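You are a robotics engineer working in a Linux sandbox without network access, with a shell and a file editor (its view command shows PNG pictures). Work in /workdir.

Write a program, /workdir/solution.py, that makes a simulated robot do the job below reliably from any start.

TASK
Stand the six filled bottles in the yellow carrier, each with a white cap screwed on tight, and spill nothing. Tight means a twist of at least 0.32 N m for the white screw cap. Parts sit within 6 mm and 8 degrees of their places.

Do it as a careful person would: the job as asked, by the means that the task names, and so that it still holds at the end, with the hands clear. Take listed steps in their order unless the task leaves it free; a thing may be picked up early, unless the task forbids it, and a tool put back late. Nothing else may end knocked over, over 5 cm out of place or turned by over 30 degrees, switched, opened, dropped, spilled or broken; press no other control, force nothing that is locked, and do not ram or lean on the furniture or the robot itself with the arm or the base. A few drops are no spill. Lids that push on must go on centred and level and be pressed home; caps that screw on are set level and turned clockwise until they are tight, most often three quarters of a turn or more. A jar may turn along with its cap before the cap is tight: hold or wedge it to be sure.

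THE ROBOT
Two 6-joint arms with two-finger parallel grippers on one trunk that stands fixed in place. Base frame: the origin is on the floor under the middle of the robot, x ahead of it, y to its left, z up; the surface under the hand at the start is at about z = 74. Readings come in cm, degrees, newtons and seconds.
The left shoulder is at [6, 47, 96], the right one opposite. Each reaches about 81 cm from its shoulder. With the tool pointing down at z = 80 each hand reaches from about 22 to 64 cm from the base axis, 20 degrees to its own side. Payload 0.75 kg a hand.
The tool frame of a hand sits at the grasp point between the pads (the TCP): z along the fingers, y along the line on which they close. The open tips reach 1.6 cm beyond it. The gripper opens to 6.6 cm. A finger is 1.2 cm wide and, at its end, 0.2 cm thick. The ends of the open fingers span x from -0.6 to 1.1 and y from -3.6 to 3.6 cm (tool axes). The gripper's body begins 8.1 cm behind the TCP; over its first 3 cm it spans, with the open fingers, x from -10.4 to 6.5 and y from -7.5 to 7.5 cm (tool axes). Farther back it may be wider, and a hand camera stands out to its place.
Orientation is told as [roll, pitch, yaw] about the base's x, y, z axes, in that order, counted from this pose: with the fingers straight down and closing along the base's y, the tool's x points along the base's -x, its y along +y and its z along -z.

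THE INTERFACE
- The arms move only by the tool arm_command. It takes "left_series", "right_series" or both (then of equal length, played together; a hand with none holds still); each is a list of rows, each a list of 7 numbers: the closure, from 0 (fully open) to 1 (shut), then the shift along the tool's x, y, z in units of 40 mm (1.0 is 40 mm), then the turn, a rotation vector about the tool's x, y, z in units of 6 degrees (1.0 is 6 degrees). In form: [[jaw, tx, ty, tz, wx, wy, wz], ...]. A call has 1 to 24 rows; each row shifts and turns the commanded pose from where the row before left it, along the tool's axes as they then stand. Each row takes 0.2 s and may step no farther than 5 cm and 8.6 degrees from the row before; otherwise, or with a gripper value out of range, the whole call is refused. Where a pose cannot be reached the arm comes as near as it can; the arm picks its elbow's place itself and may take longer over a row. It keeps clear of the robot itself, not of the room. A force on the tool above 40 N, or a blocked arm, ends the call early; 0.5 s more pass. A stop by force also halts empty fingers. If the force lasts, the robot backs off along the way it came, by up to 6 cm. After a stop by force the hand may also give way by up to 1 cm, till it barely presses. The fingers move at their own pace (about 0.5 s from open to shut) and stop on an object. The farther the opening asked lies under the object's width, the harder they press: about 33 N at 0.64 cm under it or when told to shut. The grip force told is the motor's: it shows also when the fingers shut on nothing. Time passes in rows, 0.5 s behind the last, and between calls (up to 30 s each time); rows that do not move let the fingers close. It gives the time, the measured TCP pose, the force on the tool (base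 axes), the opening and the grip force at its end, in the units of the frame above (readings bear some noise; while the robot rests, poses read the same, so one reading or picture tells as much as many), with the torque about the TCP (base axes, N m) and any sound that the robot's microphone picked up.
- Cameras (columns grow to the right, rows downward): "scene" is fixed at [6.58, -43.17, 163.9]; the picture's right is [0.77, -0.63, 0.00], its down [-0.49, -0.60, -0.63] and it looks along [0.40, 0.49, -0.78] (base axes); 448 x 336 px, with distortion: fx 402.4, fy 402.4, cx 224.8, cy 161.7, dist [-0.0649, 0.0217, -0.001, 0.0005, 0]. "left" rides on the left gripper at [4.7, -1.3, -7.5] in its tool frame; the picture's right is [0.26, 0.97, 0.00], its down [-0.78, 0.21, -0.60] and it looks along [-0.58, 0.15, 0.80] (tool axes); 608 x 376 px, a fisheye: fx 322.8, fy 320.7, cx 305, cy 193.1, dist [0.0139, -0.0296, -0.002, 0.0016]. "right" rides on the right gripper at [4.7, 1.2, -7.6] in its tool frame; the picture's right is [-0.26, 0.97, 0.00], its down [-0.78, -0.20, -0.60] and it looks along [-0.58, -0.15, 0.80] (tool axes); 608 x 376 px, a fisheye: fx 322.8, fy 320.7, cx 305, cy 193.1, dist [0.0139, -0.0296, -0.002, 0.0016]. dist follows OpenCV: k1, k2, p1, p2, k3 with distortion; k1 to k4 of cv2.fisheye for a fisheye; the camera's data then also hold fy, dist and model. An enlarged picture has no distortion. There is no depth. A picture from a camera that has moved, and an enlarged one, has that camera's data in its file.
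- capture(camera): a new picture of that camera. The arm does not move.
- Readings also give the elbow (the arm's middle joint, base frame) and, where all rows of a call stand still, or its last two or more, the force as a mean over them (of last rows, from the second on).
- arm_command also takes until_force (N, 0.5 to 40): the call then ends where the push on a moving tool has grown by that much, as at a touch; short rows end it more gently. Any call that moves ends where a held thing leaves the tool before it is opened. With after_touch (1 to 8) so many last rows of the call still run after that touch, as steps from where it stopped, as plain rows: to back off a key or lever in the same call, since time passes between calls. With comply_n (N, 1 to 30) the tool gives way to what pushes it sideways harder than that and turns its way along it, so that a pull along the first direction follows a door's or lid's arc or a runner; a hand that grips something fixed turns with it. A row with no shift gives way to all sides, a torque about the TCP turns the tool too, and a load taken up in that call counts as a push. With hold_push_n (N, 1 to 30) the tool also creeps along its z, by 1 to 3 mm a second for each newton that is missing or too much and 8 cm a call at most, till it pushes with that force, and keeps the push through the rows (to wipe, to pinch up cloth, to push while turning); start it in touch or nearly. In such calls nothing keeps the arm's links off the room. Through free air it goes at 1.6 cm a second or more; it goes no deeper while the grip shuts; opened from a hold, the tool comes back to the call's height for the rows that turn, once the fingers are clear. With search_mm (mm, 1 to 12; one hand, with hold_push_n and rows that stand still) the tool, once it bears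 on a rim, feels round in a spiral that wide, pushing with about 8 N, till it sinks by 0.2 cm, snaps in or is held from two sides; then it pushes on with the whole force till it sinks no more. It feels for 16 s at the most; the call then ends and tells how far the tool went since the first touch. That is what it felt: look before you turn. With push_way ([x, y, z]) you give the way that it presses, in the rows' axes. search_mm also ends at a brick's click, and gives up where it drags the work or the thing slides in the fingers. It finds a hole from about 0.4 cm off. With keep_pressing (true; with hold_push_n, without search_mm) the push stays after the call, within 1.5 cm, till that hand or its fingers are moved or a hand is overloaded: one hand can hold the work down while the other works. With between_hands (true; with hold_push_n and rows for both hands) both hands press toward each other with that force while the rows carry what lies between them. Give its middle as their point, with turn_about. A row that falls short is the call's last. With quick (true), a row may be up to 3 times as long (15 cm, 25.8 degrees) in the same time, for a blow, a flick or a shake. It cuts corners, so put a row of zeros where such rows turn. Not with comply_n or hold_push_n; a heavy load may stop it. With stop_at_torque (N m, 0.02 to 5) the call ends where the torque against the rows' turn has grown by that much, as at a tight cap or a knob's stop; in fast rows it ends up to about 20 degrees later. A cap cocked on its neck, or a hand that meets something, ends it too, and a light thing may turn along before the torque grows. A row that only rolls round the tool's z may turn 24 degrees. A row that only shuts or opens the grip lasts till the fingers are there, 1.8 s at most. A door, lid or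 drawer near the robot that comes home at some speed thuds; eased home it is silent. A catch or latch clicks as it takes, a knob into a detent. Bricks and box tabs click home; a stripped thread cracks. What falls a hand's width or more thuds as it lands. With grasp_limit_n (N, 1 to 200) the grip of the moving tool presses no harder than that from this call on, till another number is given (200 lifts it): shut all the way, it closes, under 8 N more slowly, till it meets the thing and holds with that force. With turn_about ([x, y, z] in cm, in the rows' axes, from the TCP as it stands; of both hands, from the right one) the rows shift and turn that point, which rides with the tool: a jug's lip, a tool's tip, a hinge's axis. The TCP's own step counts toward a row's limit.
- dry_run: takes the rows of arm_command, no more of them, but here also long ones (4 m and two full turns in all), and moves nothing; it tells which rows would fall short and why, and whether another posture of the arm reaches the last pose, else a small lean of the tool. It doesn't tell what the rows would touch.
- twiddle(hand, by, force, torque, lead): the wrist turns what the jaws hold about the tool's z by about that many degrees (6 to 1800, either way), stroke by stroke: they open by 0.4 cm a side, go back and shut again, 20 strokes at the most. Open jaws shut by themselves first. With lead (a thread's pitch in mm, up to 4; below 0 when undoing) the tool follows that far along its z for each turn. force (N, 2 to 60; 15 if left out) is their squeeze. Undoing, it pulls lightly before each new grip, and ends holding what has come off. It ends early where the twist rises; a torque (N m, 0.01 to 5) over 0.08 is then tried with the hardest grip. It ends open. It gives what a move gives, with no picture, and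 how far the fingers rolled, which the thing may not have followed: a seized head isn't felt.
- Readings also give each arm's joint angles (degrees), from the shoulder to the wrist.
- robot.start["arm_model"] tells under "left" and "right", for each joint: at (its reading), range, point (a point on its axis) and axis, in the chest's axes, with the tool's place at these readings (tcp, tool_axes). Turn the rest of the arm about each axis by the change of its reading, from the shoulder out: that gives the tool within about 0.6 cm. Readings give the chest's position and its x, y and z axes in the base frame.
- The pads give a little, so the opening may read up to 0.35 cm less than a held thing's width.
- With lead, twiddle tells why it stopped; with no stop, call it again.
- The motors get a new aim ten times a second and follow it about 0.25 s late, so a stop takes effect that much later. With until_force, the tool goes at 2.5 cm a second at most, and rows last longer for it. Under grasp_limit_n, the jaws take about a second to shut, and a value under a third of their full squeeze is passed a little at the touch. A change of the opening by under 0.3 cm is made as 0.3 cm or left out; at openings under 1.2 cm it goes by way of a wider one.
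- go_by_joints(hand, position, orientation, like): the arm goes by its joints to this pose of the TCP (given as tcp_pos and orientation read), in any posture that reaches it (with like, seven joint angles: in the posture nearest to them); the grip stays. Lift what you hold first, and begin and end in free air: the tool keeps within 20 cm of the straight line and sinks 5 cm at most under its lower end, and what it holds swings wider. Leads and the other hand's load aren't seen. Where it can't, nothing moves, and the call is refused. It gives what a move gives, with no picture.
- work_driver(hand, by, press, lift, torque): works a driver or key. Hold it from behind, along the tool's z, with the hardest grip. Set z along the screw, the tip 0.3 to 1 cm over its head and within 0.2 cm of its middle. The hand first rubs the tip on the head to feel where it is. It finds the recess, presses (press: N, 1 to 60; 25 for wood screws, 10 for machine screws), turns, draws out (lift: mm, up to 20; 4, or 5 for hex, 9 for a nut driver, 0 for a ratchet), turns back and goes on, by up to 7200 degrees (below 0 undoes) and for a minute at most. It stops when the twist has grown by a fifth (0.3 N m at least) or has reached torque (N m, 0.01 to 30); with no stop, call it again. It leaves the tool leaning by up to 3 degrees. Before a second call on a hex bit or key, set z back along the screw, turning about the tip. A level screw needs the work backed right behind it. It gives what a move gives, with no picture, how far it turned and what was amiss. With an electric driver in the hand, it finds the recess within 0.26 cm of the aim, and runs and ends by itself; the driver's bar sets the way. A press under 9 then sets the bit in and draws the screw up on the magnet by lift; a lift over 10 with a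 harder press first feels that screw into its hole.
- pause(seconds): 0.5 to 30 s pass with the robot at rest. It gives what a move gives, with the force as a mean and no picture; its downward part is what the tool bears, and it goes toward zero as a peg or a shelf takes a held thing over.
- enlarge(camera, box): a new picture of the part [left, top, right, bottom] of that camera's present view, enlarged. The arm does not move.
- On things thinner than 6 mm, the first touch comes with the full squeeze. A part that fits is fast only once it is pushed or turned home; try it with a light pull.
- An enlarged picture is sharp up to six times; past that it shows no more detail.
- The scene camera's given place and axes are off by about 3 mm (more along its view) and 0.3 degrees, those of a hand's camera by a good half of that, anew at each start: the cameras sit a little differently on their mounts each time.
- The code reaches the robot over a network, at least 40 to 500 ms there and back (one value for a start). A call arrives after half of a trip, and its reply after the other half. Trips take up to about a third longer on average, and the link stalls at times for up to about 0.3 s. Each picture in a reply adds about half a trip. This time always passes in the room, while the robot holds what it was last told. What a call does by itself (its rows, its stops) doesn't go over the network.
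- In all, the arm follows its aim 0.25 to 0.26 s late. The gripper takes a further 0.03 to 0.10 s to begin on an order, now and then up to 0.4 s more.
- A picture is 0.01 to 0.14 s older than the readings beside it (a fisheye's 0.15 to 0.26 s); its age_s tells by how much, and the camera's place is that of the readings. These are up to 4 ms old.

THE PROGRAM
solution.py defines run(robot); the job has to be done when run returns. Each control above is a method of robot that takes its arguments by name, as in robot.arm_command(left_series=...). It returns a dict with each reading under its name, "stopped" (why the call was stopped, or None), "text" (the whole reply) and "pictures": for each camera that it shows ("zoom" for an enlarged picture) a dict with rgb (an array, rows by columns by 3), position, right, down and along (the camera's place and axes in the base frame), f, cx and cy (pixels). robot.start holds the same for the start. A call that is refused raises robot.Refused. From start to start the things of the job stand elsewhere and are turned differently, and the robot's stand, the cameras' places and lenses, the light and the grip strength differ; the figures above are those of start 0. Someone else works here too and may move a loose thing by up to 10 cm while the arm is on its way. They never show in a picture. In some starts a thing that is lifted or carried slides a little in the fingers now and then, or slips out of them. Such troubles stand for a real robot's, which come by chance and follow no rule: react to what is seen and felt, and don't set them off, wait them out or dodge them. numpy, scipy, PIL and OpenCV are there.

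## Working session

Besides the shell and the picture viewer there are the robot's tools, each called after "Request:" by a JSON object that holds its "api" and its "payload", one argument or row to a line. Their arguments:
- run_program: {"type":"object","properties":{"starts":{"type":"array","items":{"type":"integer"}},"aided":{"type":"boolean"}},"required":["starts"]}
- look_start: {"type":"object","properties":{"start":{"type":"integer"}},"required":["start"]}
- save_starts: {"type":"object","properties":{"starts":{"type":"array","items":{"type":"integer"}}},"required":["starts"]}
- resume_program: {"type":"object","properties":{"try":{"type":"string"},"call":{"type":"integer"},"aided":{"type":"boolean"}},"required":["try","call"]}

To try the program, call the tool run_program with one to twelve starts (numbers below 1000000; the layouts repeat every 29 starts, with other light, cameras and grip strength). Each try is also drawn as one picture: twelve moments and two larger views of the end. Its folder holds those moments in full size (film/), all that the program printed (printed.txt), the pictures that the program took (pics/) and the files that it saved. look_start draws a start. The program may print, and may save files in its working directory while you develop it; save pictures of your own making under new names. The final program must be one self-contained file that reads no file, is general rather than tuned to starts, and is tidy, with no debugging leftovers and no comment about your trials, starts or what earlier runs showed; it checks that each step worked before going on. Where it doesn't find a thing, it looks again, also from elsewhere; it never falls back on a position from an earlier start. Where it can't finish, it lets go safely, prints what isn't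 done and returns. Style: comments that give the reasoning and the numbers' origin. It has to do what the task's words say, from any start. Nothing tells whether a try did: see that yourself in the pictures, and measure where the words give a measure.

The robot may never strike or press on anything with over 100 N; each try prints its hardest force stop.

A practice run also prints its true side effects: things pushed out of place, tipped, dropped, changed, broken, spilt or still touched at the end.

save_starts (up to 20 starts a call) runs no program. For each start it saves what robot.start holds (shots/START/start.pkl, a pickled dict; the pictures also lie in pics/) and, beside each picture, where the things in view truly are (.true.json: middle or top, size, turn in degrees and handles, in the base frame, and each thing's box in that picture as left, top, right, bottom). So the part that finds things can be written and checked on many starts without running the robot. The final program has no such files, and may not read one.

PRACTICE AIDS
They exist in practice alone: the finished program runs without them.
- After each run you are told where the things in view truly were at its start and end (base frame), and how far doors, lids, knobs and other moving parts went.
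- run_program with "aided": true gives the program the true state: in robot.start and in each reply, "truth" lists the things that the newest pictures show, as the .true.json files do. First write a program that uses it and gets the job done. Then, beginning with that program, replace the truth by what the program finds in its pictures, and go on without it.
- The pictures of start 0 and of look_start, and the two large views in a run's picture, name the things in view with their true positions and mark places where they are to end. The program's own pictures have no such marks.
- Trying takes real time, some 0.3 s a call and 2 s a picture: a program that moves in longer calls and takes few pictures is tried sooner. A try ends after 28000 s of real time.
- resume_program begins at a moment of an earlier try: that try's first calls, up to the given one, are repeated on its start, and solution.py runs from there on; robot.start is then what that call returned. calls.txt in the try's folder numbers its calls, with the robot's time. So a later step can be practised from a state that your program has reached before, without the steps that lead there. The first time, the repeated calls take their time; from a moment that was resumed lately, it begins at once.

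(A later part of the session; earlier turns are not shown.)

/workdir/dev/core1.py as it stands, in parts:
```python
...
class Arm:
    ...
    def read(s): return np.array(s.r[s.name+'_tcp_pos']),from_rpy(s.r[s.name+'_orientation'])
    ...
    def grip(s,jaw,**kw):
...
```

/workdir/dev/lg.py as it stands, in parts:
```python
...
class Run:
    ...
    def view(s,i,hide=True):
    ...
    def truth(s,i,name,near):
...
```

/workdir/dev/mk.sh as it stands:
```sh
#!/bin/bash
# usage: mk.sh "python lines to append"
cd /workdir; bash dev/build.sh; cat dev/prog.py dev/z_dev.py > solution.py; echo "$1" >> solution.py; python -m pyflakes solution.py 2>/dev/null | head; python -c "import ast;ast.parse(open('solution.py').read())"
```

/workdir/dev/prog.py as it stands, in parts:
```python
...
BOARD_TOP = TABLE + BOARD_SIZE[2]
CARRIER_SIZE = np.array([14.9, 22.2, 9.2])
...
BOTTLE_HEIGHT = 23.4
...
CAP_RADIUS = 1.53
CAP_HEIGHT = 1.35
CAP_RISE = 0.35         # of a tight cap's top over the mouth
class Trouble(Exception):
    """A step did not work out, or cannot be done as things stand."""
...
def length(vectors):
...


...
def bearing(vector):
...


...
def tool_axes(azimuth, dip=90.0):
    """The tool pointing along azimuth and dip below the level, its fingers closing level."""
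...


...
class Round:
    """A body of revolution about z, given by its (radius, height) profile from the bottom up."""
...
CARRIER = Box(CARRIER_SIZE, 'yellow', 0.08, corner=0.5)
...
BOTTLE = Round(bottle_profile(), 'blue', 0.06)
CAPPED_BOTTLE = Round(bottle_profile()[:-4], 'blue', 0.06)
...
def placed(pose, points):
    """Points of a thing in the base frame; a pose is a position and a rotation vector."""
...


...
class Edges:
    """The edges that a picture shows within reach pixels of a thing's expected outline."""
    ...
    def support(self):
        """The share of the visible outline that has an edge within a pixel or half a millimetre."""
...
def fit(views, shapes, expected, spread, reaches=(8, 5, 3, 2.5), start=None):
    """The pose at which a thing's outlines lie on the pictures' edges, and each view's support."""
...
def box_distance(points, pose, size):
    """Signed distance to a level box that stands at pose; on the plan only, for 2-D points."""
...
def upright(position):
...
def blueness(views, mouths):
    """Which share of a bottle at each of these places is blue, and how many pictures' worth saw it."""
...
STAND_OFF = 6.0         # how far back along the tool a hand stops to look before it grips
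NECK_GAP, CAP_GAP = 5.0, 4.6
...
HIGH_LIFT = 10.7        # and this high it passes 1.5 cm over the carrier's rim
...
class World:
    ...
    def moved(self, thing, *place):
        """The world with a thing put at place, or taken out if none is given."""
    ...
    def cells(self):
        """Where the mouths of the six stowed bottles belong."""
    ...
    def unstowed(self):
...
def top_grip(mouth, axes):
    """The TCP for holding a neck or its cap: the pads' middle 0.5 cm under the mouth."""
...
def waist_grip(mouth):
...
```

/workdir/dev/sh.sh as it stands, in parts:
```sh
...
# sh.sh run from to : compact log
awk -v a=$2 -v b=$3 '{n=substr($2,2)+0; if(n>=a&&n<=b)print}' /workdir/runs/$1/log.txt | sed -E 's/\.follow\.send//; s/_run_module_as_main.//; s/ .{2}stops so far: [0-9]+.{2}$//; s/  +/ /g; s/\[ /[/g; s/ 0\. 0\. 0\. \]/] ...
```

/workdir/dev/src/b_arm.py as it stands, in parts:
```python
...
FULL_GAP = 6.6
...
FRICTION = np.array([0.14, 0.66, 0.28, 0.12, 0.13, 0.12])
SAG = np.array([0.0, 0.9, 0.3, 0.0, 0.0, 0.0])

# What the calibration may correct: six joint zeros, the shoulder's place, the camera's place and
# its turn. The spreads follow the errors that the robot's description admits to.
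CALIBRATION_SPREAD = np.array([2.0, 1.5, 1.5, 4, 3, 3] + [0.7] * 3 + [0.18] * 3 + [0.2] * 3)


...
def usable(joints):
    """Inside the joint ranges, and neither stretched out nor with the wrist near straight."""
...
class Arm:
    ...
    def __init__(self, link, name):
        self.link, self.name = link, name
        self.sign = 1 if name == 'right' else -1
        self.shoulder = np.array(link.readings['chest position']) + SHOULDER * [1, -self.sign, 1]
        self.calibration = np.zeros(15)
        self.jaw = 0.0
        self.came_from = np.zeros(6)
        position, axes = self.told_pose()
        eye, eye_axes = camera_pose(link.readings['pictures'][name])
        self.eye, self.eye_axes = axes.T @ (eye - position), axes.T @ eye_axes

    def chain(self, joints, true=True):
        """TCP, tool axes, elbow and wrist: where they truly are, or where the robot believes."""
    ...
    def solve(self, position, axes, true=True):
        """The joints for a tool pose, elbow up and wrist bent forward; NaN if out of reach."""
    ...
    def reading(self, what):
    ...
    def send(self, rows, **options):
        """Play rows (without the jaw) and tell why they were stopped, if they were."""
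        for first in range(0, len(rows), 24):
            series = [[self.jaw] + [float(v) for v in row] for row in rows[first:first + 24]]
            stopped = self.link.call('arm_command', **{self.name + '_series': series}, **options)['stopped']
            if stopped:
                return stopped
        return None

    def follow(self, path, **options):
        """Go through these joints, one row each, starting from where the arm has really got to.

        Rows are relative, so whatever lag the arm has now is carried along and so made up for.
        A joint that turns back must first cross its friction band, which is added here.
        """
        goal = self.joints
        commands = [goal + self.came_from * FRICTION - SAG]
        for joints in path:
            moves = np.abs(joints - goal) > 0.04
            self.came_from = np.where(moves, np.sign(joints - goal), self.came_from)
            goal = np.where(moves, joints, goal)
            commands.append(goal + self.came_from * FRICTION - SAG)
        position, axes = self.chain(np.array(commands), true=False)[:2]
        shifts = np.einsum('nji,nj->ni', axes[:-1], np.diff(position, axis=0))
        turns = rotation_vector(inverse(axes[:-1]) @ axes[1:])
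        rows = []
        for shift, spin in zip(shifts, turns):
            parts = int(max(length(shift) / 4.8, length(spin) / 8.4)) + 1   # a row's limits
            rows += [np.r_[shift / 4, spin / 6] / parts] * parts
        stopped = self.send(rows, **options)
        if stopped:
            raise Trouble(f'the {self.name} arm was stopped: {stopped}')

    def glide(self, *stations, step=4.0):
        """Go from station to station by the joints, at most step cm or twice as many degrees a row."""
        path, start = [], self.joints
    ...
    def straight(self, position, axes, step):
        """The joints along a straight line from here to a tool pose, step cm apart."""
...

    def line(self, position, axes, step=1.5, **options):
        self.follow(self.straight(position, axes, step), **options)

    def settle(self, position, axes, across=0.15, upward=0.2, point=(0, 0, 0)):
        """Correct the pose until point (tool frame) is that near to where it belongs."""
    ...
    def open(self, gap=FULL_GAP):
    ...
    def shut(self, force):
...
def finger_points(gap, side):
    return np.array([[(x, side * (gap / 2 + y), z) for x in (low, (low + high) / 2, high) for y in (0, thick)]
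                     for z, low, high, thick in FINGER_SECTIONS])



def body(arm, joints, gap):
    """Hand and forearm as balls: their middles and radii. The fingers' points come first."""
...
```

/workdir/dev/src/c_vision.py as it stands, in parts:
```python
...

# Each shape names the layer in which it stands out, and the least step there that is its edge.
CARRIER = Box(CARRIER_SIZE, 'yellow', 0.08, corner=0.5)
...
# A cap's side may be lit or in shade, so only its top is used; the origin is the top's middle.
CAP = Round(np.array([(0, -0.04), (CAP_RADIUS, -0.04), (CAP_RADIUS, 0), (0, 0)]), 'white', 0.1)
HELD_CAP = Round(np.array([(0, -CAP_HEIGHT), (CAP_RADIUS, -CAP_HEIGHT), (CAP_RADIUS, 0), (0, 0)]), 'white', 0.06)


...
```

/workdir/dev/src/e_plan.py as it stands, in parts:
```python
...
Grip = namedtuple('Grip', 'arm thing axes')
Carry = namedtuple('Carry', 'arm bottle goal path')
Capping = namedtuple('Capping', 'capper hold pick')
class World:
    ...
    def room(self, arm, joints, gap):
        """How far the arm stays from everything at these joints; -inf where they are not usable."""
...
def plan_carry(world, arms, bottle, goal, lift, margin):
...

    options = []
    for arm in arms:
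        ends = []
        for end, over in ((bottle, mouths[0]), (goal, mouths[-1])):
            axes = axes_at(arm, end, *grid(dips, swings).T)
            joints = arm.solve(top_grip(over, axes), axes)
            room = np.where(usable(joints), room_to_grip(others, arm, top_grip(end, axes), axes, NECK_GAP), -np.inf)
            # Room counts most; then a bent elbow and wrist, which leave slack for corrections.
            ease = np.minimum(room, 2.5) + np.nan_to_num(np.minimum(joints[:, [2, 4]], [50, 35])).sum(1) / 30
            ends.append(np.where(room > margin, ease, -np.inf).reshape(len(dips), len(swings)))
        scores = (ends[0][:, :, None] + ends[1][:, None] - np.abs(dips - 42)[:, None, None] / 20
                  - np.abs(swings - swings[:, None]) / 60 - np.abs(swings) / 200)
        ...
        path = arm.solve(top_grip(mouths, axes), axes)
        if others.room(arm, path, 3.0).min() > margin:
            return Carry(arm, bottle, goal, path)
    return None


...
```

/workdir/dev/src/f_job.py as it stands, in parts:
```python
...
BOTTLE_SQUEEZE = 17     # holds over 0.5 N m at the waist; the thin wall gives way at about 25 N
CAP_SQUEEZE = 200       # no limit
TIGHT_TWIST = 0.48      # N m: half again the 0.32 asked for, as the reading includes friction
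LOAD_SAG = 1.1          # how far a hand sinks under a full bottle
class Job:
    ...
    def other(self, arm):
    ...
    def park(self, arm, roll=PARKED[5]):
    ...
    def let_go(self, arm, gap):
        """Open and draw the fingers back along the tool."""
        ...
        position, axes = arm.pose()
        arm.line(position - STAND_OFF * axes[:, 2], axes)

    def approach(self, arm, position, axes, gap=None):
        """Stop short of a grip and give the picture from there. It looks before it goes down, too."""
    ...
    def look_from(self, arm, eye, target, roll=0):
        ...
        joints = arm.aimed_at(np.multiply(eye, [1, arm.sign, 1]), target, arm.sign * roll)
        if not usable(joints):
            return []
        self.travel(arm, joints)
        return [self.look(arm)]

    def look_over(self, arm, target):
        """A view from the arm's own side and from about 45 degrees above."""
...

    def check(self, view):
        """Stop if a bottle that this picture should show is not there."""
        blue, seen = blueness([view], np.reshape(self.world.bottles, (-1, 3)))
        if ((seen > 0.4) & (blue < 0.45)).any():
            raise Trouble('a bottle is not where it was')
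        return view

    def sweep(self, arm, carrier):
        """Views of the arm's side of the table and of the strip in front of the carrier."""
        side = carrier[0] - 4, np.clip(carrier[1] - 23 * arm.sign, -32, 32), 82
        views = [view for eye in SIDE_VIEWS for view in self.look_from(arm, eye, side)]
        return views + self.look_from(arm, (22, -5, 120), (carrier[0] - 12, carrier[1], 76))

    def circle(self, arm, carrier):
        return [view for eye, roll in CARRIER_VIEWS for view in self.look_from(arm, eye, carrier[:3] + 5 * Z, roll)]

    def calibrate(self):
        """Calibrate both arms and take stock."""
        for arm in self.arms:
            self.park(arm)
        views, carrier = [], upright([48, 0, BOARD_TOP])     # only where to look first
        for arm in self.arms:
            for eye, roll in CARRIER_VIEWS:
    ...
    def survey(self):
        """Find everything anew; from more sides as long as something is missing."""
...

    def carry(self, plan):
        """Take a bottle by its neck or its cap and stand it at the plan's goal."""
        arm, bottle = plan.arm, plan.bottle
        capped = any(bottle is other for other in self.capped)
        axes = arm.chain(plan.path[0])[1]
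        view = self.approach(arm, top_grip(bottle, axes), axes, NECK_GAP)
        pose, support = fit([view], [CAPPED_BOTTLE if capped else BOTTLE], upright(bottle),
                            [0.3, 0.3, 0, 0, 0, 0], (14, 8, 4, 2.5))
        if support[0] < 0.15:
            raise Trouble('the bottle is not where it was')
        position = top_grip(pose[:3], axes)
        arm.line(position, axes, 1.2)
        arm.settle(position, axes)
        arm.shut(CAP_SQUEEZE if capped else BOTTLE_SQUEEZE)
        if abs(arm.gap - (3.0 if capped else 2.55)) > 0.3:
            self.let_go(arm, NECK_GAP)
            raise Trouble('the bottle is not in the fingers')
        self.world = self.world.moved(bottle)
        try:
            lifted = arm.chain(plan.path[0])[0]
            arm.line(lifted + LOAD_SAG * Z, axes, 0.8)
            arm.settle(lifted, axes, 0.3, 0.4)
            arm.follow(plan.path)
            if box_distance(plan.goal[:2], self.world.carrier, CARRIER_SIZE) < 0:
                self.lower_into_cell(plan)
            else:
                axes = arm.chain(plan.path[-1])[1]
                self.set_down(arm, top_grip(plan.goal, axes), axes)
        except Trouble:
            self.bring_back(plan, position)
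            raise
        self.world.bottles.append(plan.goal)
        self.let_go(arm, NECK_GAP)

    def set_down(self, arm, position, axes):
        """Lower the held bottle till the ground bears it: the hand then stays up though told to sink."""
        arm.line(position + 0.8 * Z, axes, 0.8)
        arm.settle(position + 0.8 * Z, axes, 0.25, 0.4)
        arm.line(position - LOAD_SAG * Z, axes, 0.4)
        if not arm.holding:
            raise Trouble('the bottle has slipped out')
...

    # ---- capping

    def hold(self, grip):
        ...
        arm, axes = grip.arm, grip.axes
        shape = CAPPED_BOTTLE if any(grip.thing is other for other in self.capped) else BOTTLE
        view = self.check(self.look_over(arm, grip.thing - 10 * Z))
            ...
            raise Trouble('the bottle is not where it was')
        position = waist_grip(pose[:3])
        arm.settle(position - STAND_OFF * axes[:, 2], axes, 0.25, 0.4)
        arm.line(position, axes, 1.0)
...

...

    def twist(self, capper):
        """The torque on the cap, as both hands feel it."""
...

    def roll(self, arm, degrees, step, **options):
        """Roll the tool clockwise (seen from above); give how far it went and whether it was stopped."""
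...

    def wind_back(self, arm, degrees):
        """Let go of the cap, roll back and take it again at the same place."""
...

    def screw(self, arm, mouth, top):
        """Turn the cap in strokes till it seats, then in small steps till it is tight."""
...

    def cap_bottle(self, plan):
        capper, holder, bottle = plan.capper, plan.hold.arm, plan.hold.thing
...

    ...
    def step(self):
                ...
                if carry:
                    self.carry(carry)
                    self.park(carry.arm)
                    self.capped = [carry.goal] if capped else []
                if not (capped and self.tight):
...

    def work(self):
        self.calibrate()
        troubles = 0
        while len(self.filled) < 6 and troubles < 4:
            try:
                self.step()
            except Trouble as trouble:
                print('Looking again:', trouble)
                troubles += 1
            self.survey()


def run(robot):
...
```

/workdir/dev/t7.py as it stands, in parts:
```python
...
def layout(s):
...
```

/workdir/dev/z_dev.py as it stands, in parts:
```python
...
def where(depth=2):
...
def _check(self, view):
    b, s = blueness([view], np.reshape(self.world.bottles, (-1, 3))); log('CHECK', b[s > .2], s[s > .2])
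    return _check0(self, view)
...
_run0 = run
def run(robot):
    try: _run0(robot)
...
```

```bash
cd /workdir; cat > dev/u1.py <<'E'
from lg import *
SC=Round(np.array([(0, CAP_RISE-0.04), (CAP_RADIUS, CAP_RISE-0.04), (CAP_RADIUS, CAP_RISE), (0, CAP_RISE)]), 'white', 0.1)
rng=np.random.default_rng(0)
def relayer(v):
    rgb = cv2.GaussianBlur(v.picture['rgb'].astype(np.float32), (0, 0), 0.8)
    top, bottom = rgb.max(2), rgb.min(2)
    grey = rgb[(top - bottom < 0.3 * top) & (top > 40) & (top < 235)]
    r, g, b = cv2.split(rgb / grey.mean(0))
    v.layers['is blue']=np.maximum(v.layers['is blue'],((g>1.0*r)&(g>1.25*b)).astype(np.float32))
    return r,g,b
for d in sorted(glob.glob('runs/013_*')):
    R=Run(d)
    for i,p in enumerate(R.pics):
        if 'carry.approach' in p['tag'] and p['fits']:
            v=R.view(i); name,exp,pose,sup=p['fits'][0]
            t=R.truth(i,'filled bottle',exp[:3]-11.7*Z)[0]; t=upright([t[0],t[1],98.4])
            shapes=[CAPPED_BOTTLE,SC] if name.startswith('CAPPED') else [BOTTLE]
            out=[]
            for k in range(2):
                e=t+np.r_[rng.normal(0,.2,2),0,0,0,0]
                q,s=fit([v],shapes,e,[.25,.25,.2,0,0,0],(14,8,4,2.5)); out.append(np.r_[(q-t)[:3],[Edges(v,sh,q,2.5).support() for sh in shapes]].round(2))
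            print(d[5:],i,p['arm'],name[:3],*out)
        if ('approach' in p['tag'] or 'look_over' in p['tag']) and p['world']:
            v=R.view(i); B=np.array(p['world']['bottles']); b0,s0=blueness([v],B); r,g,b=relayer(v); b1,s1=blueness([v],B); k=(s0>.3)&(b0<.7)
            if k.any():
                print('   chk',i,b0[k],b1[k],s0[k],B[k][:,2])
                if i==75: 
                    for x,y in((60,80),(40,110),(70,100),(80,150)): print(r[y,x],g[y,x],b[y,x])
E
python dev/u1.py
```

```text
013_start1 21 left BOT [-0.09  0.1   0.21  0.71] [-0.09  0.09  0.2   0.66]
013_start1 28 left CAP [-0.11  0.07  0.18  0.78  0.95] [-0.09  0.05  0.17  0.8   0.95]
013_start10 21 left BOT [-0.11 -0.01 -0.08  0.42] [-0.14  0.06 -0.05  0.45]
013_start10 29 left CAP [-0.35 -0.01 -0.02  0.11  0.9 ] [-0.29 -0.02 -0.03  0.17  0.82]
013_start10 38 left CAP [-0.14 -0.04 -0.04  0.17  0.84] [-0.07 -0.05 -0.05  0.17  0.84]
013_start10 47 left CAP [-0.29 -0.01 -0.06  0.18  0.89] [-0.32 -0.01 -0.05  0.18  0.95]
013_start3 20 right BOT [0.01 0.03 0.08 0.55] [-0.08 -0.01  0.11  0.58]
013_start3 27 left CAP [0.05 0.15 0.11 0.43 0.86] [0.04 0.16 0.11 0.44 0.86]
   chk 27 [0.69] [0.69] [1.] [98.4]
   chk 35 [0.31] [0.31] [0.74] [98.9]
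   chk 42 [0.37] [0.37] [0.74] [98.9]
   chk 49 [0.37] [0.37] [0.74] [98.9]
   chk 56 [0.34] [0.34] [0.74] [98.9]
013_start7 20 left BOT [ 0.07 -0.    0.15  0.44] [ 0.09 -0.03  0.14  0.49]
013_start7 27 left CAP [ 0.06 -0.    0.18  0.56  0.85] [ 0.12 -0.02  0.16  0.51  0.86]
   chk 27 [0.59] [0.59] [0.44] [98.4]
013_start7 48 left CAP [-0.02 -0.    0.17  0.57  0.87] [ 0.05 -0.02  0.15  0.5   0.81]
   chk 48 [0.33] [0.33] [0.33] [98.9]
013_start7 70 left BOT [ 0.05 -0.    0.06  0.66] [ 0.08 -0.01  0.06  0.69]
   chk 71 [0.59] [0.63] [0.93] [98.9]
   chk 73 [0.6] [0.6] [0.85] [98.9]
   chk 75 [0.37] [0.53] [0.52] [98.9]
0.4556631 0.5462095 0.37567717
0.49710843 0.69025475 0.61374164
0.274259 0.41945934 0.6629912
0.58949775 0.9001289 1.1607102
```

```bash
cd /workdir; cp -r dev/src dev/src_v1; python - <<'E'
import re
def sub(f,a,b,n=1):
    s=open(f).read(); assert s.count(a)>=1,(f,a); open(f,'w').write(s.replace(a,b) if n==0 else s.replace(a,b,n))
B='dev/src/b_arm.py'
sub(B,"""SAG = np.array([0.0, 0.9, 0.3, 0.0, 0.0, 0.0])
""","""SAG = np.array([0.0, 0.9, 0.3, 0.0, 0.0, 0.0])
# A full bottle adds about 1.2 degrees to the sag. Leaning farther out than LIFTING_LIMIT, the
# shoulder still bears that load but is too weak to lift it, however far its command runs ahead.
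MOST_LEAD = 2.0
LIFTING_LIMIT = 26.0
""")
sub(B,"""        self.came_from = np.zeros(6)
""","""        self.came_from = np.zeros(6)
        self.command = None     # the joints last commanded, kept track of while there is a load
""")
sub(B,'''        """Play rows (without the jaw) and tell why they were stopped, if they were."""
''','''        """Play rows (without the jaw) and tell why they were stopped, if they were."""
        self.command = None
''')
sub(B,'''        Rows are relative, so whatever lag the arm has now is carried along and so made up for.
        A joint that turns back must first cross its friction band, which is added here.
        """
        goal = self.joints
        commands = [goal + self.came_from * FRICTION - SAG]
''','''        Whatever lead the command has over the arm now is carried along, which makes up for loads.
        A joint that turns back must first cross its friction band, which is added here.
        """
        goal = self.joints
        unloaded = goal + self.came_from * FRICTION - SAG
        commands = [unloaded if self.command is None else self.command]
        lead = np.clip(commands[0] - unloaded, -MOST_LEAD, MOST_LEAD)
''')
sub(B,"commands.append(goal + self.came_from * FRICTION - SAG)","commands.append(goal + self.came_from * FRICTION - SAG + lead)")
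sub(B,"""            raise Trouble(f'the {self.name} arm was stopped: {stopped}')
""","""            raise Trouble(f'the {self.name} arm was stopped: {stopped}')
        if self.holding:
            self.command = commands[-1]
""")
sub(B,"def follow(self, path, **options):","def follow(self, path):")
sub(B,"stopped = self.send(rows, **options)\n        if stopped:\n            raise","stopped = self.send(rows)\n        if stopped:\n            raise")
sub(B,"""    def line(self, position, axes, step=1.5, **options):
        self.follow(self.straight(position, axes, step), **options)
""","""    def line(self, position, axes, step=1.5):
        self.follow(self.straight(position, axes, step))
""")
sub(B,"""FINGER_SECTIONS])



def body""","""FINGER_SECTIONS])


def body""")
C='dev/src/c_vision.py'
sub(C,"""CAP = Round(np.array([(0, -0.04), (CAP_RADIUS, -0.04), (CAP_RADIUS, 0), (0, 0)]), 'white', 0.1)
HELD_CAP = Round(np.array([(0, -CAP_HEIGHT), (CAP_RADIUS, -CAP_HEIGHT), (CAP_RADIUS, 0), (0, 0)]), 'white', 0.06)
""","""CAP = Round(cap_profile(-0.04, 0), 'white', 0.1)
SCREWED_CAP = Round(cap_profile(CAP_RISE - 0.04, CAP_RISE), 'white', 0.1)   # from the mouth
HELD_CAP = Round(cap_profile(-CAP_HEIGHT, 0), 'white', 0.06)
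""")
sub(C,"""# Each shape names""","""def cap_profile(low, high):
    return np.array([(0, low), (CAP_RADIUS, low), (CAP_RADIUS, high), (0, high)])


# Each shape names""")
P='dev/src/e_plan.py'
sub(P,"Carry = namedtuple('Carry', 'arm bottle goal path')","Carry = namedtuple('Carry', 'arm bottle goal dip path')")
sub(P,"""            # Room counts most; then a bent elbow and wrist, which leave slack for corrections.
            ease = np.minimum(room, 2.5) + np.nan_to_num(np.minimum(joints[:, [2, 4]], [50, 35])).sum(1) / 30
            ends.append(np.where(room > margin, ease, -np.inf).reshape(len(dips), len(swings)))
""","""            # Room counts most; then a bent elbow and wrist and a shoulder with strength to spare.
            joints = np.nan_to_num(joints)
            strain = np.maximum(joints[:, 1] - LIFTING_LIMIT + 2, 0)
            ease = np.minimum(room, 2.5) + np.minimum(joints[:, [2, 4]], [50, 35]).sum(1) / 30 - strain / 6
            possible = (room > margin) & ((strain == 0) | (end is goal))
            ends.append(np.where(possible, ease, -np.inf).reshape(len(dips), len(swings)))
""")
sub(P,"""        if others.room(arm, path, 3.0).min() > margin:
            return Carry(arm, bottle, goal, path)
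""","""        farthest = np.maximum.accumulate(path[:, 1])
        lifts_far_out = (farthest > LIFTING_LIMIT) & (path[:, 1] < farthest - 0.4)
        if others.room(arm, path, 3.0).min() > margin and not lifts_far_out.any():
            return Carry(arm, bottle, goal, dip, path)
""")
E
cat dev/t8.py
```

```text
import sys; sys.path.insert(0,'dev')
from t7 import *
def perturb(w,rng):
    while True:
        isb=rng.random()<.6; t=(w.bottles if isb else w.caps)[rng.integers(5)]; a=rng.uniform(0,360); p=t+turn(2,a)[:,0]*rng.uniform(4,10)
        o=w.moved(t); r=BOTTLE_RADIUS if isb else CAP_RADIUS
        if box_distance(p[:2],w.board,BOARD_SIZE)<-r and gap_to(o.bottles,p)>r+4.2 and gap_to(o.caps,p)>r+2.5 and box_distance(p[:2],w.carrier,CARRIER_SIZE)>r+1:
            p[2]=BOARD_TOP+(BOTTLE_HEIGHT if isb else CAP_HEIGHT); return w.moved(t,p)
def sim(w):
    o=''; T=time.time(); n=0
    while w.unstowed() and w.caps:
        r=g=None
        for m in (1.2,0.6):
            r=plan_round(w,arms,w.unstowed(),False,m)
            if r: break
            g=plan_cap_move(w,arms,w.unstowed(),False,m)
            if g: break
        if g:
            o+=f' [cap {g[0].arm.name[0]} d{np.degrees(np.arcsin(-g[0].axes[2,2])):.0f} {g[0].thing[:2].round()}>{g[1].thing[:2].round()}]'; w=w.moved(g[0].thing,g[1].thing); n+=1
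            if n>8: return o+' LOOP'
            continue
        if not r: return o+f' STUCK {np.array(w.unstowed())[:,:2].round(1).tolist()} caps {np.array(w.caps)[:,:2].round(1).tolist()}'
        carry,cp=r; b=cp.hold.thing
        if carry: w=w.moved(carry.bottle,carry.goal)
        w=w.moved(cp.pick.thing); st=plan_stowing(w,arms,b,m); w=w.moved(b,st.goal)
        o+=f' {"!" if m<1 else ""}{carry.arm.name[0] if carry else "-"}{cp.capper.name[0]}{st.arm.name[0]}'
    return o+f' t{time.time()-T:.0f}'
if __name__=='__main__':
  for s in map(int,sys.argv[2:]):
    w=layout(s)
    if int(sys.argv[1]): w=perturb(w,np.random.default_rng(s+100*int(sys.argv[1])))
    print(s,w.carrier[:2],sim(w),flush=True)
```

```bash
cd /workdir; python - <<'E'
F='dev/src/f_job.py'
s=open(F).read()
def cut(a,b,new):
    global s
    i=s.index(a); j=s.index(b,i) if b else len(s); s=s[:i]+new+s[j:]
def sub(a,b):
    global s
    assert a in s,a; s=s.replace(a,b,1)
sub("TIGHT_TWIST = 0.48      # N m: half again the 0.32 asked for, as the reading includes friction",
"""# The twist as read includes up to 0.07 N m of the wrist's friction, and some noise.
ENOUGH_TWIST, AMPLE_TWIST = 0.42, 0.5""")
sub("arm.line(position - STAND_OFF * axes[:, 2], axes)\n\n    def approach","arm.line(position - STAND_OFF * axes[:, 2], axes, 0.8)\n\n    def approach")
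sub("""        if not usable(joints):
            return []
""","""        if not usable(joints) or room_between(arm, joints, self.other(arm)) < 4:
            return []
""")
cut("    def check(self, view):","    def sweep(",'''    def check(self, view):
        """Stop if a bottle that this picture should show is not there."""
        blue, seen = blueness([view], np.reshape(self.world.unstowed(), (-1, 3)))
        if ((seen > 0.4) & (blue < 0.4)).any():
            raise Trouble('a bottle is not where it was')
        return view

    def is_capped(self, bottle):
        return any(bottle is other for other in self.capped)

    def shapes(self, bottle):
        return [CAPPED_BOTTLE, SCREWED_CAP] if self.is_capped(bottle) else [BOTTLE]

    def locate(self, arm, bottle):
        """Where a bottle stands now, by a view of all of it."""
        view = self.check(self.look_over(arm, bottle - 10 * Z))
        pose, support = fit([view], self.shapes(bottle), upright(bottle), [1, 1, 0, 0, 0, 0], (16, 10, 6, 4, 2.5))
        if support[0] < 0.3:
            raise Trouble('the bottle is not where it was')
        return pose

''')
cut("    def carry(self, plan):","    # ---- capping",'''    def carry(self, plan):
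        """Take a bottle by its neck or its cap and stand it at the plan's goal."""
        arm, bottle, capped = plan.arm, plan.bottle, self.is_capped(plan.bottle)
        lifted, axes = arm.chain(plan.path[0])[:2]
        view = self.approach(arm, top_grip(bottle, axes), axes, NECK_GAP)
        # The close view shows too little to be sure of the bottle, but suits this hand's own errors.
        pose = self.locate(self.other(arm), bottle)
        self.park(self.other(arm))
        mouth = fit([view], self.shapes(bottle), pose, [0.25, 0.25, 0.2, 0, 0, 0], (14, 8, 4, 2.5))[0][:3]
        position = top_grip(mouth, axes)
        arm.line(position, axes, 1.2)
        arm.settle(position, axes)
        arm.shut(CAP_SQUEEZE if capped else BOTTLE_SQUEEZE)
        if abs(arm.gap - (3.0 if capped else 2.55)) > 0.3:
            self.let_go(arm, NECK_GAP)
            raise Trouble('the bottle is not in the fingers')
        self.world = self.world.moved(bottle)
        try:
            arm.line(lifted + LOAD_SAG * Z, axes, 0.8)
            arm.settle(lifted, axes, 0.3, 0.4)
            arm.follow(plan.path)
            if box_distance(plan.goal[:2], self.world.carrier, CARRIER_SIZE) < 0:
                self.lower_into_cell(plan)
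            else:
                self.set_down(arm, *self.holding_at(plan, plan.goal))
        except Trouble:
            if arm.holding:
                self.bring_back(plan, position)
            raise
        finally:
            self.let_go(arm, NECK_GAP)
        self.world.bottles.append(plan.goal)
        self.park(arm)

    def holding_at(self, plan, mouth):
        """The tool's pose that brings the carried bottle's mouth to this place.

        Where the shoulder is too weak to draw the bottle in, the hand swings aside to do it.
        """
        arm = plan.arm
        axes = tool_axes(bearing(arm.pose()[1][:, 2]) + sorted(np.arange(-40, 41, 2.0), key=abs), plan.dip)
        lean = arm.solve(top_grip(mouth, axes), axes)[:, 1]
        room = self.world.room(arm, arm.solve(top_grip(np.r_[mouth[:2], plan.goal[2]], axes), axes), NECK_GAP)
        able = (lean > arm.joints[1] - 0.6) | (arm.joints[1] < LIFTING_LIMIT)
        axes = axes[np.argmax(able & (room > 0.3))]
        return top_grip(mouth, axes), axes

    def set_down(self, arm, position, axes):
        """Lower the held bottle till the ground bears it: the hand then stays up though told to sink."""
        arm.line(position + 0.8 * Z, axes, 0.8)
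        arm.settle(position + 0.8 * Z, axes, 0.25, 0.4)
        arm.line(position - LOAD_SAG * Z, axes, 0.4)
        if not arm.holding:
            raise Trouble('the bottle has slipped out')
        if arm.pose()[0][2] - position[2] > 1.5:
            raise Trouble('something is under the bottle')

    def bring_back(self, plan, position):
        """After a trouble, return along the way that was clear and stand the bottle where it stood."""
        arm = plan.arm
        positions, axes = arm.chain(plan.path)[:2]
        nearest = length((positions - arm.pose()[0])[:, :2]).argmin()
        arm.line(positions[nearest], axes[nearest], 0.8)
        arm.settle(positions[nearest], axes[nearest], 0.3, 0.4)
        arm.follow(plan.path[nearest::-1])
        self.set_down(arm, position, axes[0])

    def aim_at_cell(self, plan, cell):
        """By the other hand's camera: the shifts that bring the bottle's mouth and its foot over the cell."""
        position, axes = plan.arm.pose()
        mouth = position - top_grip(np.zeros(3), axes)
        view = self.look_over(self.other(plan.arm), plan.goal - 13 * Z)
        carrier, support = fit([view], [CARRIER], self.world.carrier, [0.4, 0.4, 0, 0, 0, 1], (8, 5, 3, 2.5))
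        if support[0] < 0.25:
            raise Trouble('the carrier is not where it was')
        self.world.carrier = carrier
        pose = fit([view], [CAPPED_BOTTLE], upright(mouth), [0.2, 0.2, 0.3, 1.5, 1.5, 0], (16, 10, 6, 4, 2.5))[0]
        goal = self.world.cells()[cell]
        return mouth + goal - pose[:3], (goal - placed(pose, -BOTTLE_HEIGHT * Z)) * [1, 1, 0] + mouth

    def lower_into_cell(self, plan):
        """Bring the foot over the cell and lower it in stages, feeling for the rim and the dividers."""
        arm, cell = plan.arm, length(self.world.cells() - plan.goal).argmin()
        height = BOARD_TOP + BOTTLE_HEIGHT + HIGH_LIFT
        for _ in range(3):
            for _ in range(3):
                before = arm.pose()
                home, entry = self.aim_at_cell(plan, cell)
                position, axes = self.holding_at(plan, np.r_[entry[:2], height])
                arm.settle(position, axes, 0.2, 0.5)
                if length((entry - before[0] + top_grip(np.zeros(3), before[1]))[:2]) < 1.0:
                    break
            for depth in (3.5, 7.0):
                arm.line(position - depth * Z, axes, 0.6)
                if arm.pose()[0][2] > position[2] - depth + 1.0:
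                    break
            else:
                return self.set_down(arm, top_grip(home, axes), axes)
            arm.line(position + LOAD_SAG * Z, axes, 0.8)
        raise Trouble('the bottle does not go into the cell')

''')
cut("        shape = CAPPED_BOTTLE if any(grip.thing","        position = waist_grip(pose[:3])\n",'''        pose = self.locate(arm, grip.thing)
        view = self.approach(arm, waist_grip(pose[:3]), axes, FULL_GAP)
        pose, support = fit([view], self.shapes(grip.thing)[:1], pose, [0.15, 0.15, 0.1, 0, 0, 0], (14, 8, 4, 2.5))
        if support[0] < 0.1:
            raise Trouble('the bottle is not where it was')
''')
sub("""            raise Trouble('the bottle is not in the fingers')
        return pose[:3]
""","""            raise Trouble('the bottle is not in the fingers')
        return np.r_[pose[:2], grip.thing[2]]
""")
cut("    def twist(self, capper):","    def roll(","")
cut("    def screw(self, arm, mouth, top):","    def cap_bottle(",'''    def tighten(self, arm):
        """Turn on in steps of 3 degrees, and give the greatest twist felt.

        The soft arm is aimed 1.2 cm too low meanwhile, which bears down with about 10 N: the
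        friction under the foot then helps the holder, which may squeeze only lightly.
        """
        press = np.array([[0, 0, 0.15, 0, 0, 0]] * 2)
        arm.send(press)
        twists = [0]
        while len(twists) <= 8 and max(twists) < AMPLE_TWIST:
            arm.send([[0, 0, 0, 0, 0, 0.5], [0] * 6, [0] * 6])
            twists.append(arm.reading('torque')[2])
        arm.send(-press)
        return max(twists)

    def screw(self, arm, mouth, top):
        """Turn the cap in strokes till it seats, then tighten it."""
        turned, over_top, twist = 0, top[2], 0
        while twist < 0.2:
            if turned > 900:
                raise Trouble('the cap does not take the thread')
            if 165 - arm.sign * arm.joints[5] < 50:
                over_top += self.wind_back(arm, 240)
            # A stop takes effect 0.25 s late, so the turn slows where the seat may come.
            free = 165 - arm.sign * arm.joints[5]
            stroke, step = (min(free, 240 - turned), 12) if turned < 220 else (min(free, 140), 6)
            went, stopped = self.roll(arm, stroke, step, hold_push_n=5, stop_at_torque=0.15)
            turned += went
            if stopped:
                if 165 - arm.sign * arm.joints[5] < 25:
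                    over_top += self.wind_back(arm, 120)
                twist = self.tighten(arm)
                turned += 24
        if arm.pose()[0][2] - over_top - mouth[2] > CAP_RISE + 0.45:
            raise Trouble('the cap is cocked')
        if twist < ENOUGH_TWIST:
            raise Trouble('the cap slips before it is tight')

''')
sub("""                    self.carry(carry)
                    self.park(carry.arm)
""","""                    self.carry(carry)
""")
cut("    def work(self):","def run(robot)",'''    def work(self):
        for _ in range(6):
            try:
                self.survey() if self.world else self.calibrate()
                while len(self.filled) < 6:
                    self.step()
                return
            except Trouble as trouble:
                print('Looking again:', trouble)


''')
open(F,'w').write(s)
P='dev/src/b_arm.py'
s=open(P).read().rstrip('\n')+'''


def room_between(arm, joints, other):
    """How far an arm at these joints stays from the other arm as that stands now."""
    (points, radii), (others, other_radii) = body(arm, joints, arm.gap), body(other, other.joints, other.gap)
    return (length(points[:, None] - others) - radii[:, None] - other_radii).min()


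'''
open(P,'w').write(s)
E
sed -i "s/np.reshape(self.world.bottles, (-1, 3))); log('CHECK'/np.reshape(self.world.unstowed(), (-1, 3))); log('CHECK'/" dev/z_dev.py
bash dev/mk.sh ""; (timeout 500 python dev/t8.py 0 0 1 2 3 4 5 6 7 8 9 10 11 12 13 14 > /tmp/p1.txt 2>&1 &  timeout 500 python dev/t8.py 0 15 16 18 19 20 21 22 23 24 25 26 27 28 > /tmp/p2.txt 2>&1; wait; cat /tmp/p1.txt /tmp/p2.txt | cut -c1-200)
```

```text
0 [49.6  1. ]  -ll -rr rrl lll rrr [cap l d70 [37. 14.]>[30.  8.]] lll t8
1 [54.6 -4. ]  lll rrr [cap r d70 [34. 12.]>[35. -1.]] rrr [cap l d70 [44.  7.]>[35. -1.]] rrr [cap l d70 [36. 18.]>[35.  5.]] lll STUCK [[61.9, 15.5]] caps [[43.1, -13.5]]
2 [49.6 -9. ]  -ll rrr [cap l d70 [32. 10.]>[43. 20.]] llr [cap r d70 [39.  1.]>[35.  0.]] lll [cap r d45 [ 47. -28.]>[ 37. -38.]] rrr [cap r d45 [39. -9.]>[30. -6.]] rrr t34
3 [49.6  1. ]  rrl -rr lll rrr lll rll t5
4 [ 54.6 -14. ]  lrr rrr rrr rrr STUCK [[59.6, 3.5], [59.3, 12.5]] caps [[36.2, 12.7], [34.5, -34.3]]
5 [ 49.6 -14. ]  lll rrr rrr [cap r d70 [36.  9.]>[30.  5.]] lll [cap r d70 [ 34. -10.]>[30.  1.]] rrr STUCK [[56.3, 6.7]] caps [[35.3, -20.9]]
6 [ 49.6 -14. ]  -ll lrr rrr rrr [cap l d55 [42.  1.]>[33.  1.]] rrr STUCK [[63.0, 14.9]] caps [[38.7, -11.2]]
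7 [44.6 -4. ]  lll lll rrr rrr [cap r d70 [ 34. -12.]>[30. -7.]] rrr [cap r d70 [ 54. -20.]>[25. -3.]] llr t24
8 [49.6  1. ]  -ll rrr lll rlr lll [cap r d55 [39. -4.]>[ 39. -26.]] rrl t16
9 [ 49.6 -14. ]  -ll rrr lrr lll rrr [cap r d45 [39. -7.]>[30. -7.]] rrr t8
10 [54.6 -9. ]  lll rrr rrr [cap l d70 [35. 16.]>[35.  4.]] lll [cap l d70 [40. 13.]>[35. -2.]] rrr STUCK [[59.6, 8.5]] caps [[36.3, -15.2]]
11 [49.6  1. ]  rrr lll rrr lll rlr [cap r d55 [ 39. -10.]>[30. -2.]] lll t8
12 [49.6  1. ]  -ll -rr lll rrr llr [cap r d45 [39. -7.]>[ 35. -26.]] rrl t14
13 [49.6  1. ]  -rr llr lll rrl lll [cap r d55 [39. -2.]>[ 35. -26.]] rrl t16
14 [49.6 -9. ]  lll rrr lrr lll rrr [cap r d70 [ 37. -15.]>[30. -8.]] rrr t10
15 [49.6  1. ]  -ll -rr rrl rrr [cap r d70 [ 37. -13.]>[30. -2.]] lll [cap r d55 [38. -2.]>[30. -2.]] lll t14
16 [49.6 -9. ]  -ll llr rrr rrr rrr [cap l d55 [44.  6.]>[49. 14.]] llr t24
18 [49.6  1. ]  -rr lll rrr lll [cap l d70 [39. 10.]>[30.  2.]] rrr [cap r d55 [39.  2.]>[30.  2.]] lll t10
19 [49.6  1. ]  -rr rrr lll [cap l d45 [48. 18.]>[30.  2.]] rrr [cap l d70 [37. 15.]>[30.  8.]] lll t11
20 [54.6  1. ]  -rr llr [cap l d70 [43. 15.]>[38.  4.]] lll rrr lrr STUCK [[61.1, -16.9]] caps [[39.4, -24.8]]
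21 [49.6 -4. ]  -ll rrr llr rrl rrr t14
22 [49.6  1. ]  -rr lll rrr lll rrr [cap r d55 [39. -8.]>[30. -2.]] lll t7
23 [49.6 -9. ]  -ll rrr llr rrr [cap r d55 [38. -1.]>[30.  0.]] rrr [cap l d55 [ 37. -12.]>[49. 14.]] llr t18
24 [49.6  1. ]  -ll -rr lll rrr lll [cap r d70 [ 37. -12.]>[ 37. -26.]] rrl t13
25 [54.6 -4. ]  rrr rrr rrr lll lrr STUCK [[59.6, 13.5]] caps [[40.2, 12.6]]
26 [49.6 -9. ]  lll rrr lrr lll [cap r d70 [ 30. -14.]>[30. -6.]] rrr [cap r d55 [38.  3.]>[30.  2.]] rrr t11
27 [49.6  1. ]  -ll -rr lll lll rlr [cap l d70 [44. 16.]>[30.  2.]] rrl t20
28 [49.6  1. ]  rrl rrr lll rrr lll rll t9
```

```bash
cd /workdir; cat dev/x8.py; for s in 1 22; do grep -E "LIFT|X8|RES" runs/015_start$s/log.txt | sed -E 's/  +/ /g' | cut -c1-170 | head -24; done; python - <<'E'
import sys; sys.path.insert(0,'dev')
from t7 import *
for s in range(29):
    if s==17: continue
    w=layout(s); print(s,[f'{b[0]:.0f},{b[1]:.0f}:{min(length((b-a.shoulder)[:2]) for a in arms):.0f}' for b in w.bottles if min(length((b-a.shoulder)[:2]) for a in arms)>59.5], f'far cell {max(min(length((c-a.shoulder)[:2]) for a in arms) for c in w.cells()):.0f}')
E
```

```text
def _exp(self, plan):
    arm = plan.arm
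    raise Enough
def _work(self):
    self.calibrate()
    w = self.world
    best = None
    for b in sorted(w.bottles, key=lambda b: b[0]):
        for arm in (self.arms if DEV['side'](self) else self.arms[::-1]):
            spots = [np.r_[b[0] - 1.0, b[1], b[2]]]
            p = plan_carry(w, [arm], b, spots[0], HIGH_LIFT, 1.0)
            if p and abs(arm.chain(p.path[0])[1][2, 2] + 0.64) < 0.1: best = p; break
        if best: break
    p = best; arm = p.arm; axes = arm.chain(p.path[0])[1]
    view = self.approach(arm, top_grip(p.bottle, axes), axes, NECK_GAP)
    pose, sup = fit([view], [BOTTLE], upright(p.bottle), [0.3, 0.3, 0, 0, 0, 0], (14, 8, 4, 2.5))
    pos = top_grip(pose[:3], axes); arm.line(pos, axes, 1.2); arm.settle(pos, axes); arm.shut(BOTTLE_SQUEEZE)
    arm.line(pos + 28 * Z, axes, 1.2)
    dip = np.degrees(np.arcsin(-axes[2, 2]))
    az = bearing(w.carrier[:3] - arm.shoulder); d = turn(2, az)[:, 0]; ax = tool_axes(az, dip)
    P = lambda r, z: np.r_[(arm.shoulder + r * d)[:2], z]
    arm.line(P(50, pos[2] + 28), ax, 1.2)
    r0 = length((w.carrier[:3] - arm.shoulder)[:2])
    print('EXP', arm.name, dip, round(r0))
    def raw(dq, rest=3):
        q = arm.joints - SAG; p_, a_ = arm.chain(np.array([q, q + dq]), true=False)[:2]
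        arm.send([np.r_[a_[0].T @ (p_[1] - p_[0]) / 8, rotation_vector(a_[0].T @ a_[1]) / 12]] * 2 + [np.zeros(6)] * rest)
    for r, z in ((52, 125), (55, 123), (58, 119), (60, 115), (62, 112), (64, 111), (66, 111), (68, 110)):
        for dd in (-10, 10):
            try:
                arm.line(P(r, z), tool_axes(az, dip + dd), 0.5)
                q0 = arm.joints
                raw(np.array([0, -5., 0, 0, 0, 0])); a = arm.joints[1] - q0[1]; f = arm.reading('force')
                arm.rest(6); b = arm.joints[1] - q0[1]
                raw(np.array([0, 5., 0, 0, 0, 0]), 0); c = arm.joints[1] - q0[1]
                p_ = arm.chain(q0)[0]
                log('RES', r, dd, round(length((p_ - arm.shoulder)[:2]), 1), q0[[1, 2, 4]].round(1), 'moved', round(a, 2), round(b, 2), round(c, 2), 'Fr', round(f @ d, 1), 'Fz', f[2])
            except Trouble as t: log('RES', r, dd, t)
    raise Enough
Job.work = _work
DEV['side'] = lambda j: j.world.carrier[1] < -5
DEV['rs'] = (58, 61, 64, 66, 68, 70)
 195.6 #91 RES 52 -10 52.2 [ 1.1 71.6 46.3] moved -5.49 -5.53 -2.52 Fr 3.3 Fz -3.3
 203.6 #95 RES 52 10 52.7 [19.4 36.2 83.9] moved -3.09 -3.13 -0.53 Fr 4.0 Fz -2.6
 211.4 #99 RES 55 -10 55.2 [ 6.1 70.2 43.2] moved -5.64 -5.68 -2.53 Fr 3.2 Fz -2.5
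 219.4 #103 RES 55 10 55.8 [27.5 27.3 85.1] moved -4.6 -4.62 -1.46 Fr 7.5 Fz -0.6
 227.5 #107 RES 58 -10 58.1 [10.7 71.6 36.9] moved -5.72 -5.78 -2.25 Fr 4.7 Fz -3.3
 235.5 #111 RES 58 10 58.5 [27.8 35.5 76. ] moved -3.21 -3.42 -0.38 Fr 5.0 Fz -2.8
 243.3 #115 RES 60 -10 60.1 [14.2 75.1 30.2] moved -6.01 -6.07 -2.97 Fr 5.4 Fz -3.8
 251.3 #119 RES 60 10 60.6 [29.5 41.7 68.7] moved -0.73 -0.82 -0.71 Fr 16.5 Fz -0.8
 259.0 #123 RES 62 -10 62.2 [18.9 74.5 26.6] moved -5.68 -5.73 -2.42 Fr 5.5 Fz -3.6
 266.8 #127 RES 62 10 62.4 [32.3 42.4 64.7] moved -0.22 -0.24 -0.34 Fr 8.4 Fz -5.4
 274.5 #131 RES 64 -10 64.0 [23. 69.8 27.4] moved -5.6 -5.65 -2.69 Fr 3.5 Fz -4.4
 282.2 #135 RES 64 10 64.3 [38.6 34. 67. ] moved 0.11 0.08 -0.05 Fr 19.5 Fz -0.6
 284.4 #136 RES 66 -10 the right arm was stopped: stopped in row 9 (right hand): the arm was blocked; the commanded pose is now the measured one
 284.4 #136 RES 66 10 the right arm does not reach [ 55.2 -3. 111. ]
 291.3 #140 RES 68 -10 68.7 [35.5 55. 32. ] moved 0.04 0.06 1.63 Fr -3.5 Fz 0.1
 291.3 #140 RES 68 10 the right arm does not reach [ 56.7 -1.7 110. ]
 194.1 #86 RES 52 -10 52.3 [ 1.6 70.8 50. ] moved -5.39 -5.44 -2.07 Fr 2.7 Fz -5.4
 202.2 #90 RES 52 10 52.6 [19.9 35.3 87.8] moved -3.58 -3.75 -0.4 Fr 3.4 Fz -3.8
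 210.2 #94 RES 55 -10 55.1 [ 6.3 69.8 47.3] moved -5.64 -5.67 -2.4 Fr 3.4 Fz -2.5
 218.6 #98 RES 55 10 55.7 [27.8 26.2 89.2] moved -4.25 -4.37 -1.38 Fr 2.5 Fz -4.5
 226.5 #102 RES 58 -10 58.2 [11.3 71.7 40.4] moved -5.92 -5.97 -2.61 Fr 4.6 Fz -3.6
 234.3 #106 RES 58 10 58.7 [29.3 33.4 80.4] moved -3.6 -3.62 -0.44 Fr 7.9 Fz -1.7
 242.2 #110 RES 60 -10 60.0 [14.5 74.8 34.3] moved -5.45 -5.5 -2.63 Fr 3.0 Fz -5.4
 250.1 #114 RES 60 10 60.6 [29.7 41.1 72.2] moved -3.65 -3.67 -1.21 Fr 3.5 Fz -5.0
 257.9 #118 RES 62 -10 62.3 [19.4 73.5 30.8] moved -5.39 -5.43 -2.55 Fr 4.9 Fz -4.5
 265.8 #122 RES 62 10 62.3 [32.6 42.1 68.6] moved -0.69 -0.82 -0.15 Fr 13.9 Fz -1.7
 273.8 #126 RES 64 -10 64.1 [23.3 69.7 30.7] moved -5.59 -5.65 -3.11 Fr 3.7 Fz -5.3
 281.7 #130 RES 64 10 64.6 [39.9 31.8 71.4] moved -0.22 -0.09 -0.42 Fr 15.7 Fz -2.5
 284.4 #131 RES 66 -10 the left arm was stopped: stopped in row 11 (left hand): the arm was blocked; the commanded pose is now the measured one
 284.4 #131 RES 66 10 the left arm does not reach [ 51.4 -0.9 111. ]
 291.3 #135 RES 68 -10 68.4 [34.3 55.2 35.4] moved 0.11 0.1 2.22 Fr -1.6 Fz -5.5
 291.3 #135 RES 68 10 the left arm does not reach [ 52.8 -2.4 110. ]
0 [] far cell 66
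1 ['62,16:64'] far cell 68
2 ['55,8:62'] far cell 65
3 [] far cell 66
4 ['60,4:69', '59,12:63'] far cell 66
5 ['56,7:64', '47,3:60'] far cell 62
6 ['63,15:65'] far cell 62
7 [] far cell 61
8 [] far cell 66
9 ['54,9:61'] far cell 62
10 ['60,8:66'] far cell 69
11 [] far cell 66
12 [] far cell 66
13 [] far cell 66
14 ['55,8:62'] far cell 65
15 [] far cell 66
16 ['54,12:60'] far cell 65
18 [] far cell 66
19 [] far cell 66
20 ['59,16:61', '61,-17:63'] far cell 70
21 ['57,16:60'] far cell 64
22 [] far cell 66
23 ['52,9:60'] far cell 65
24 [] far cell 66
25 ['60,14:63'] far cell 68
26 ['54,7:62'] far cell 65
27 [] far cell 66
28 [] far cell 66
```

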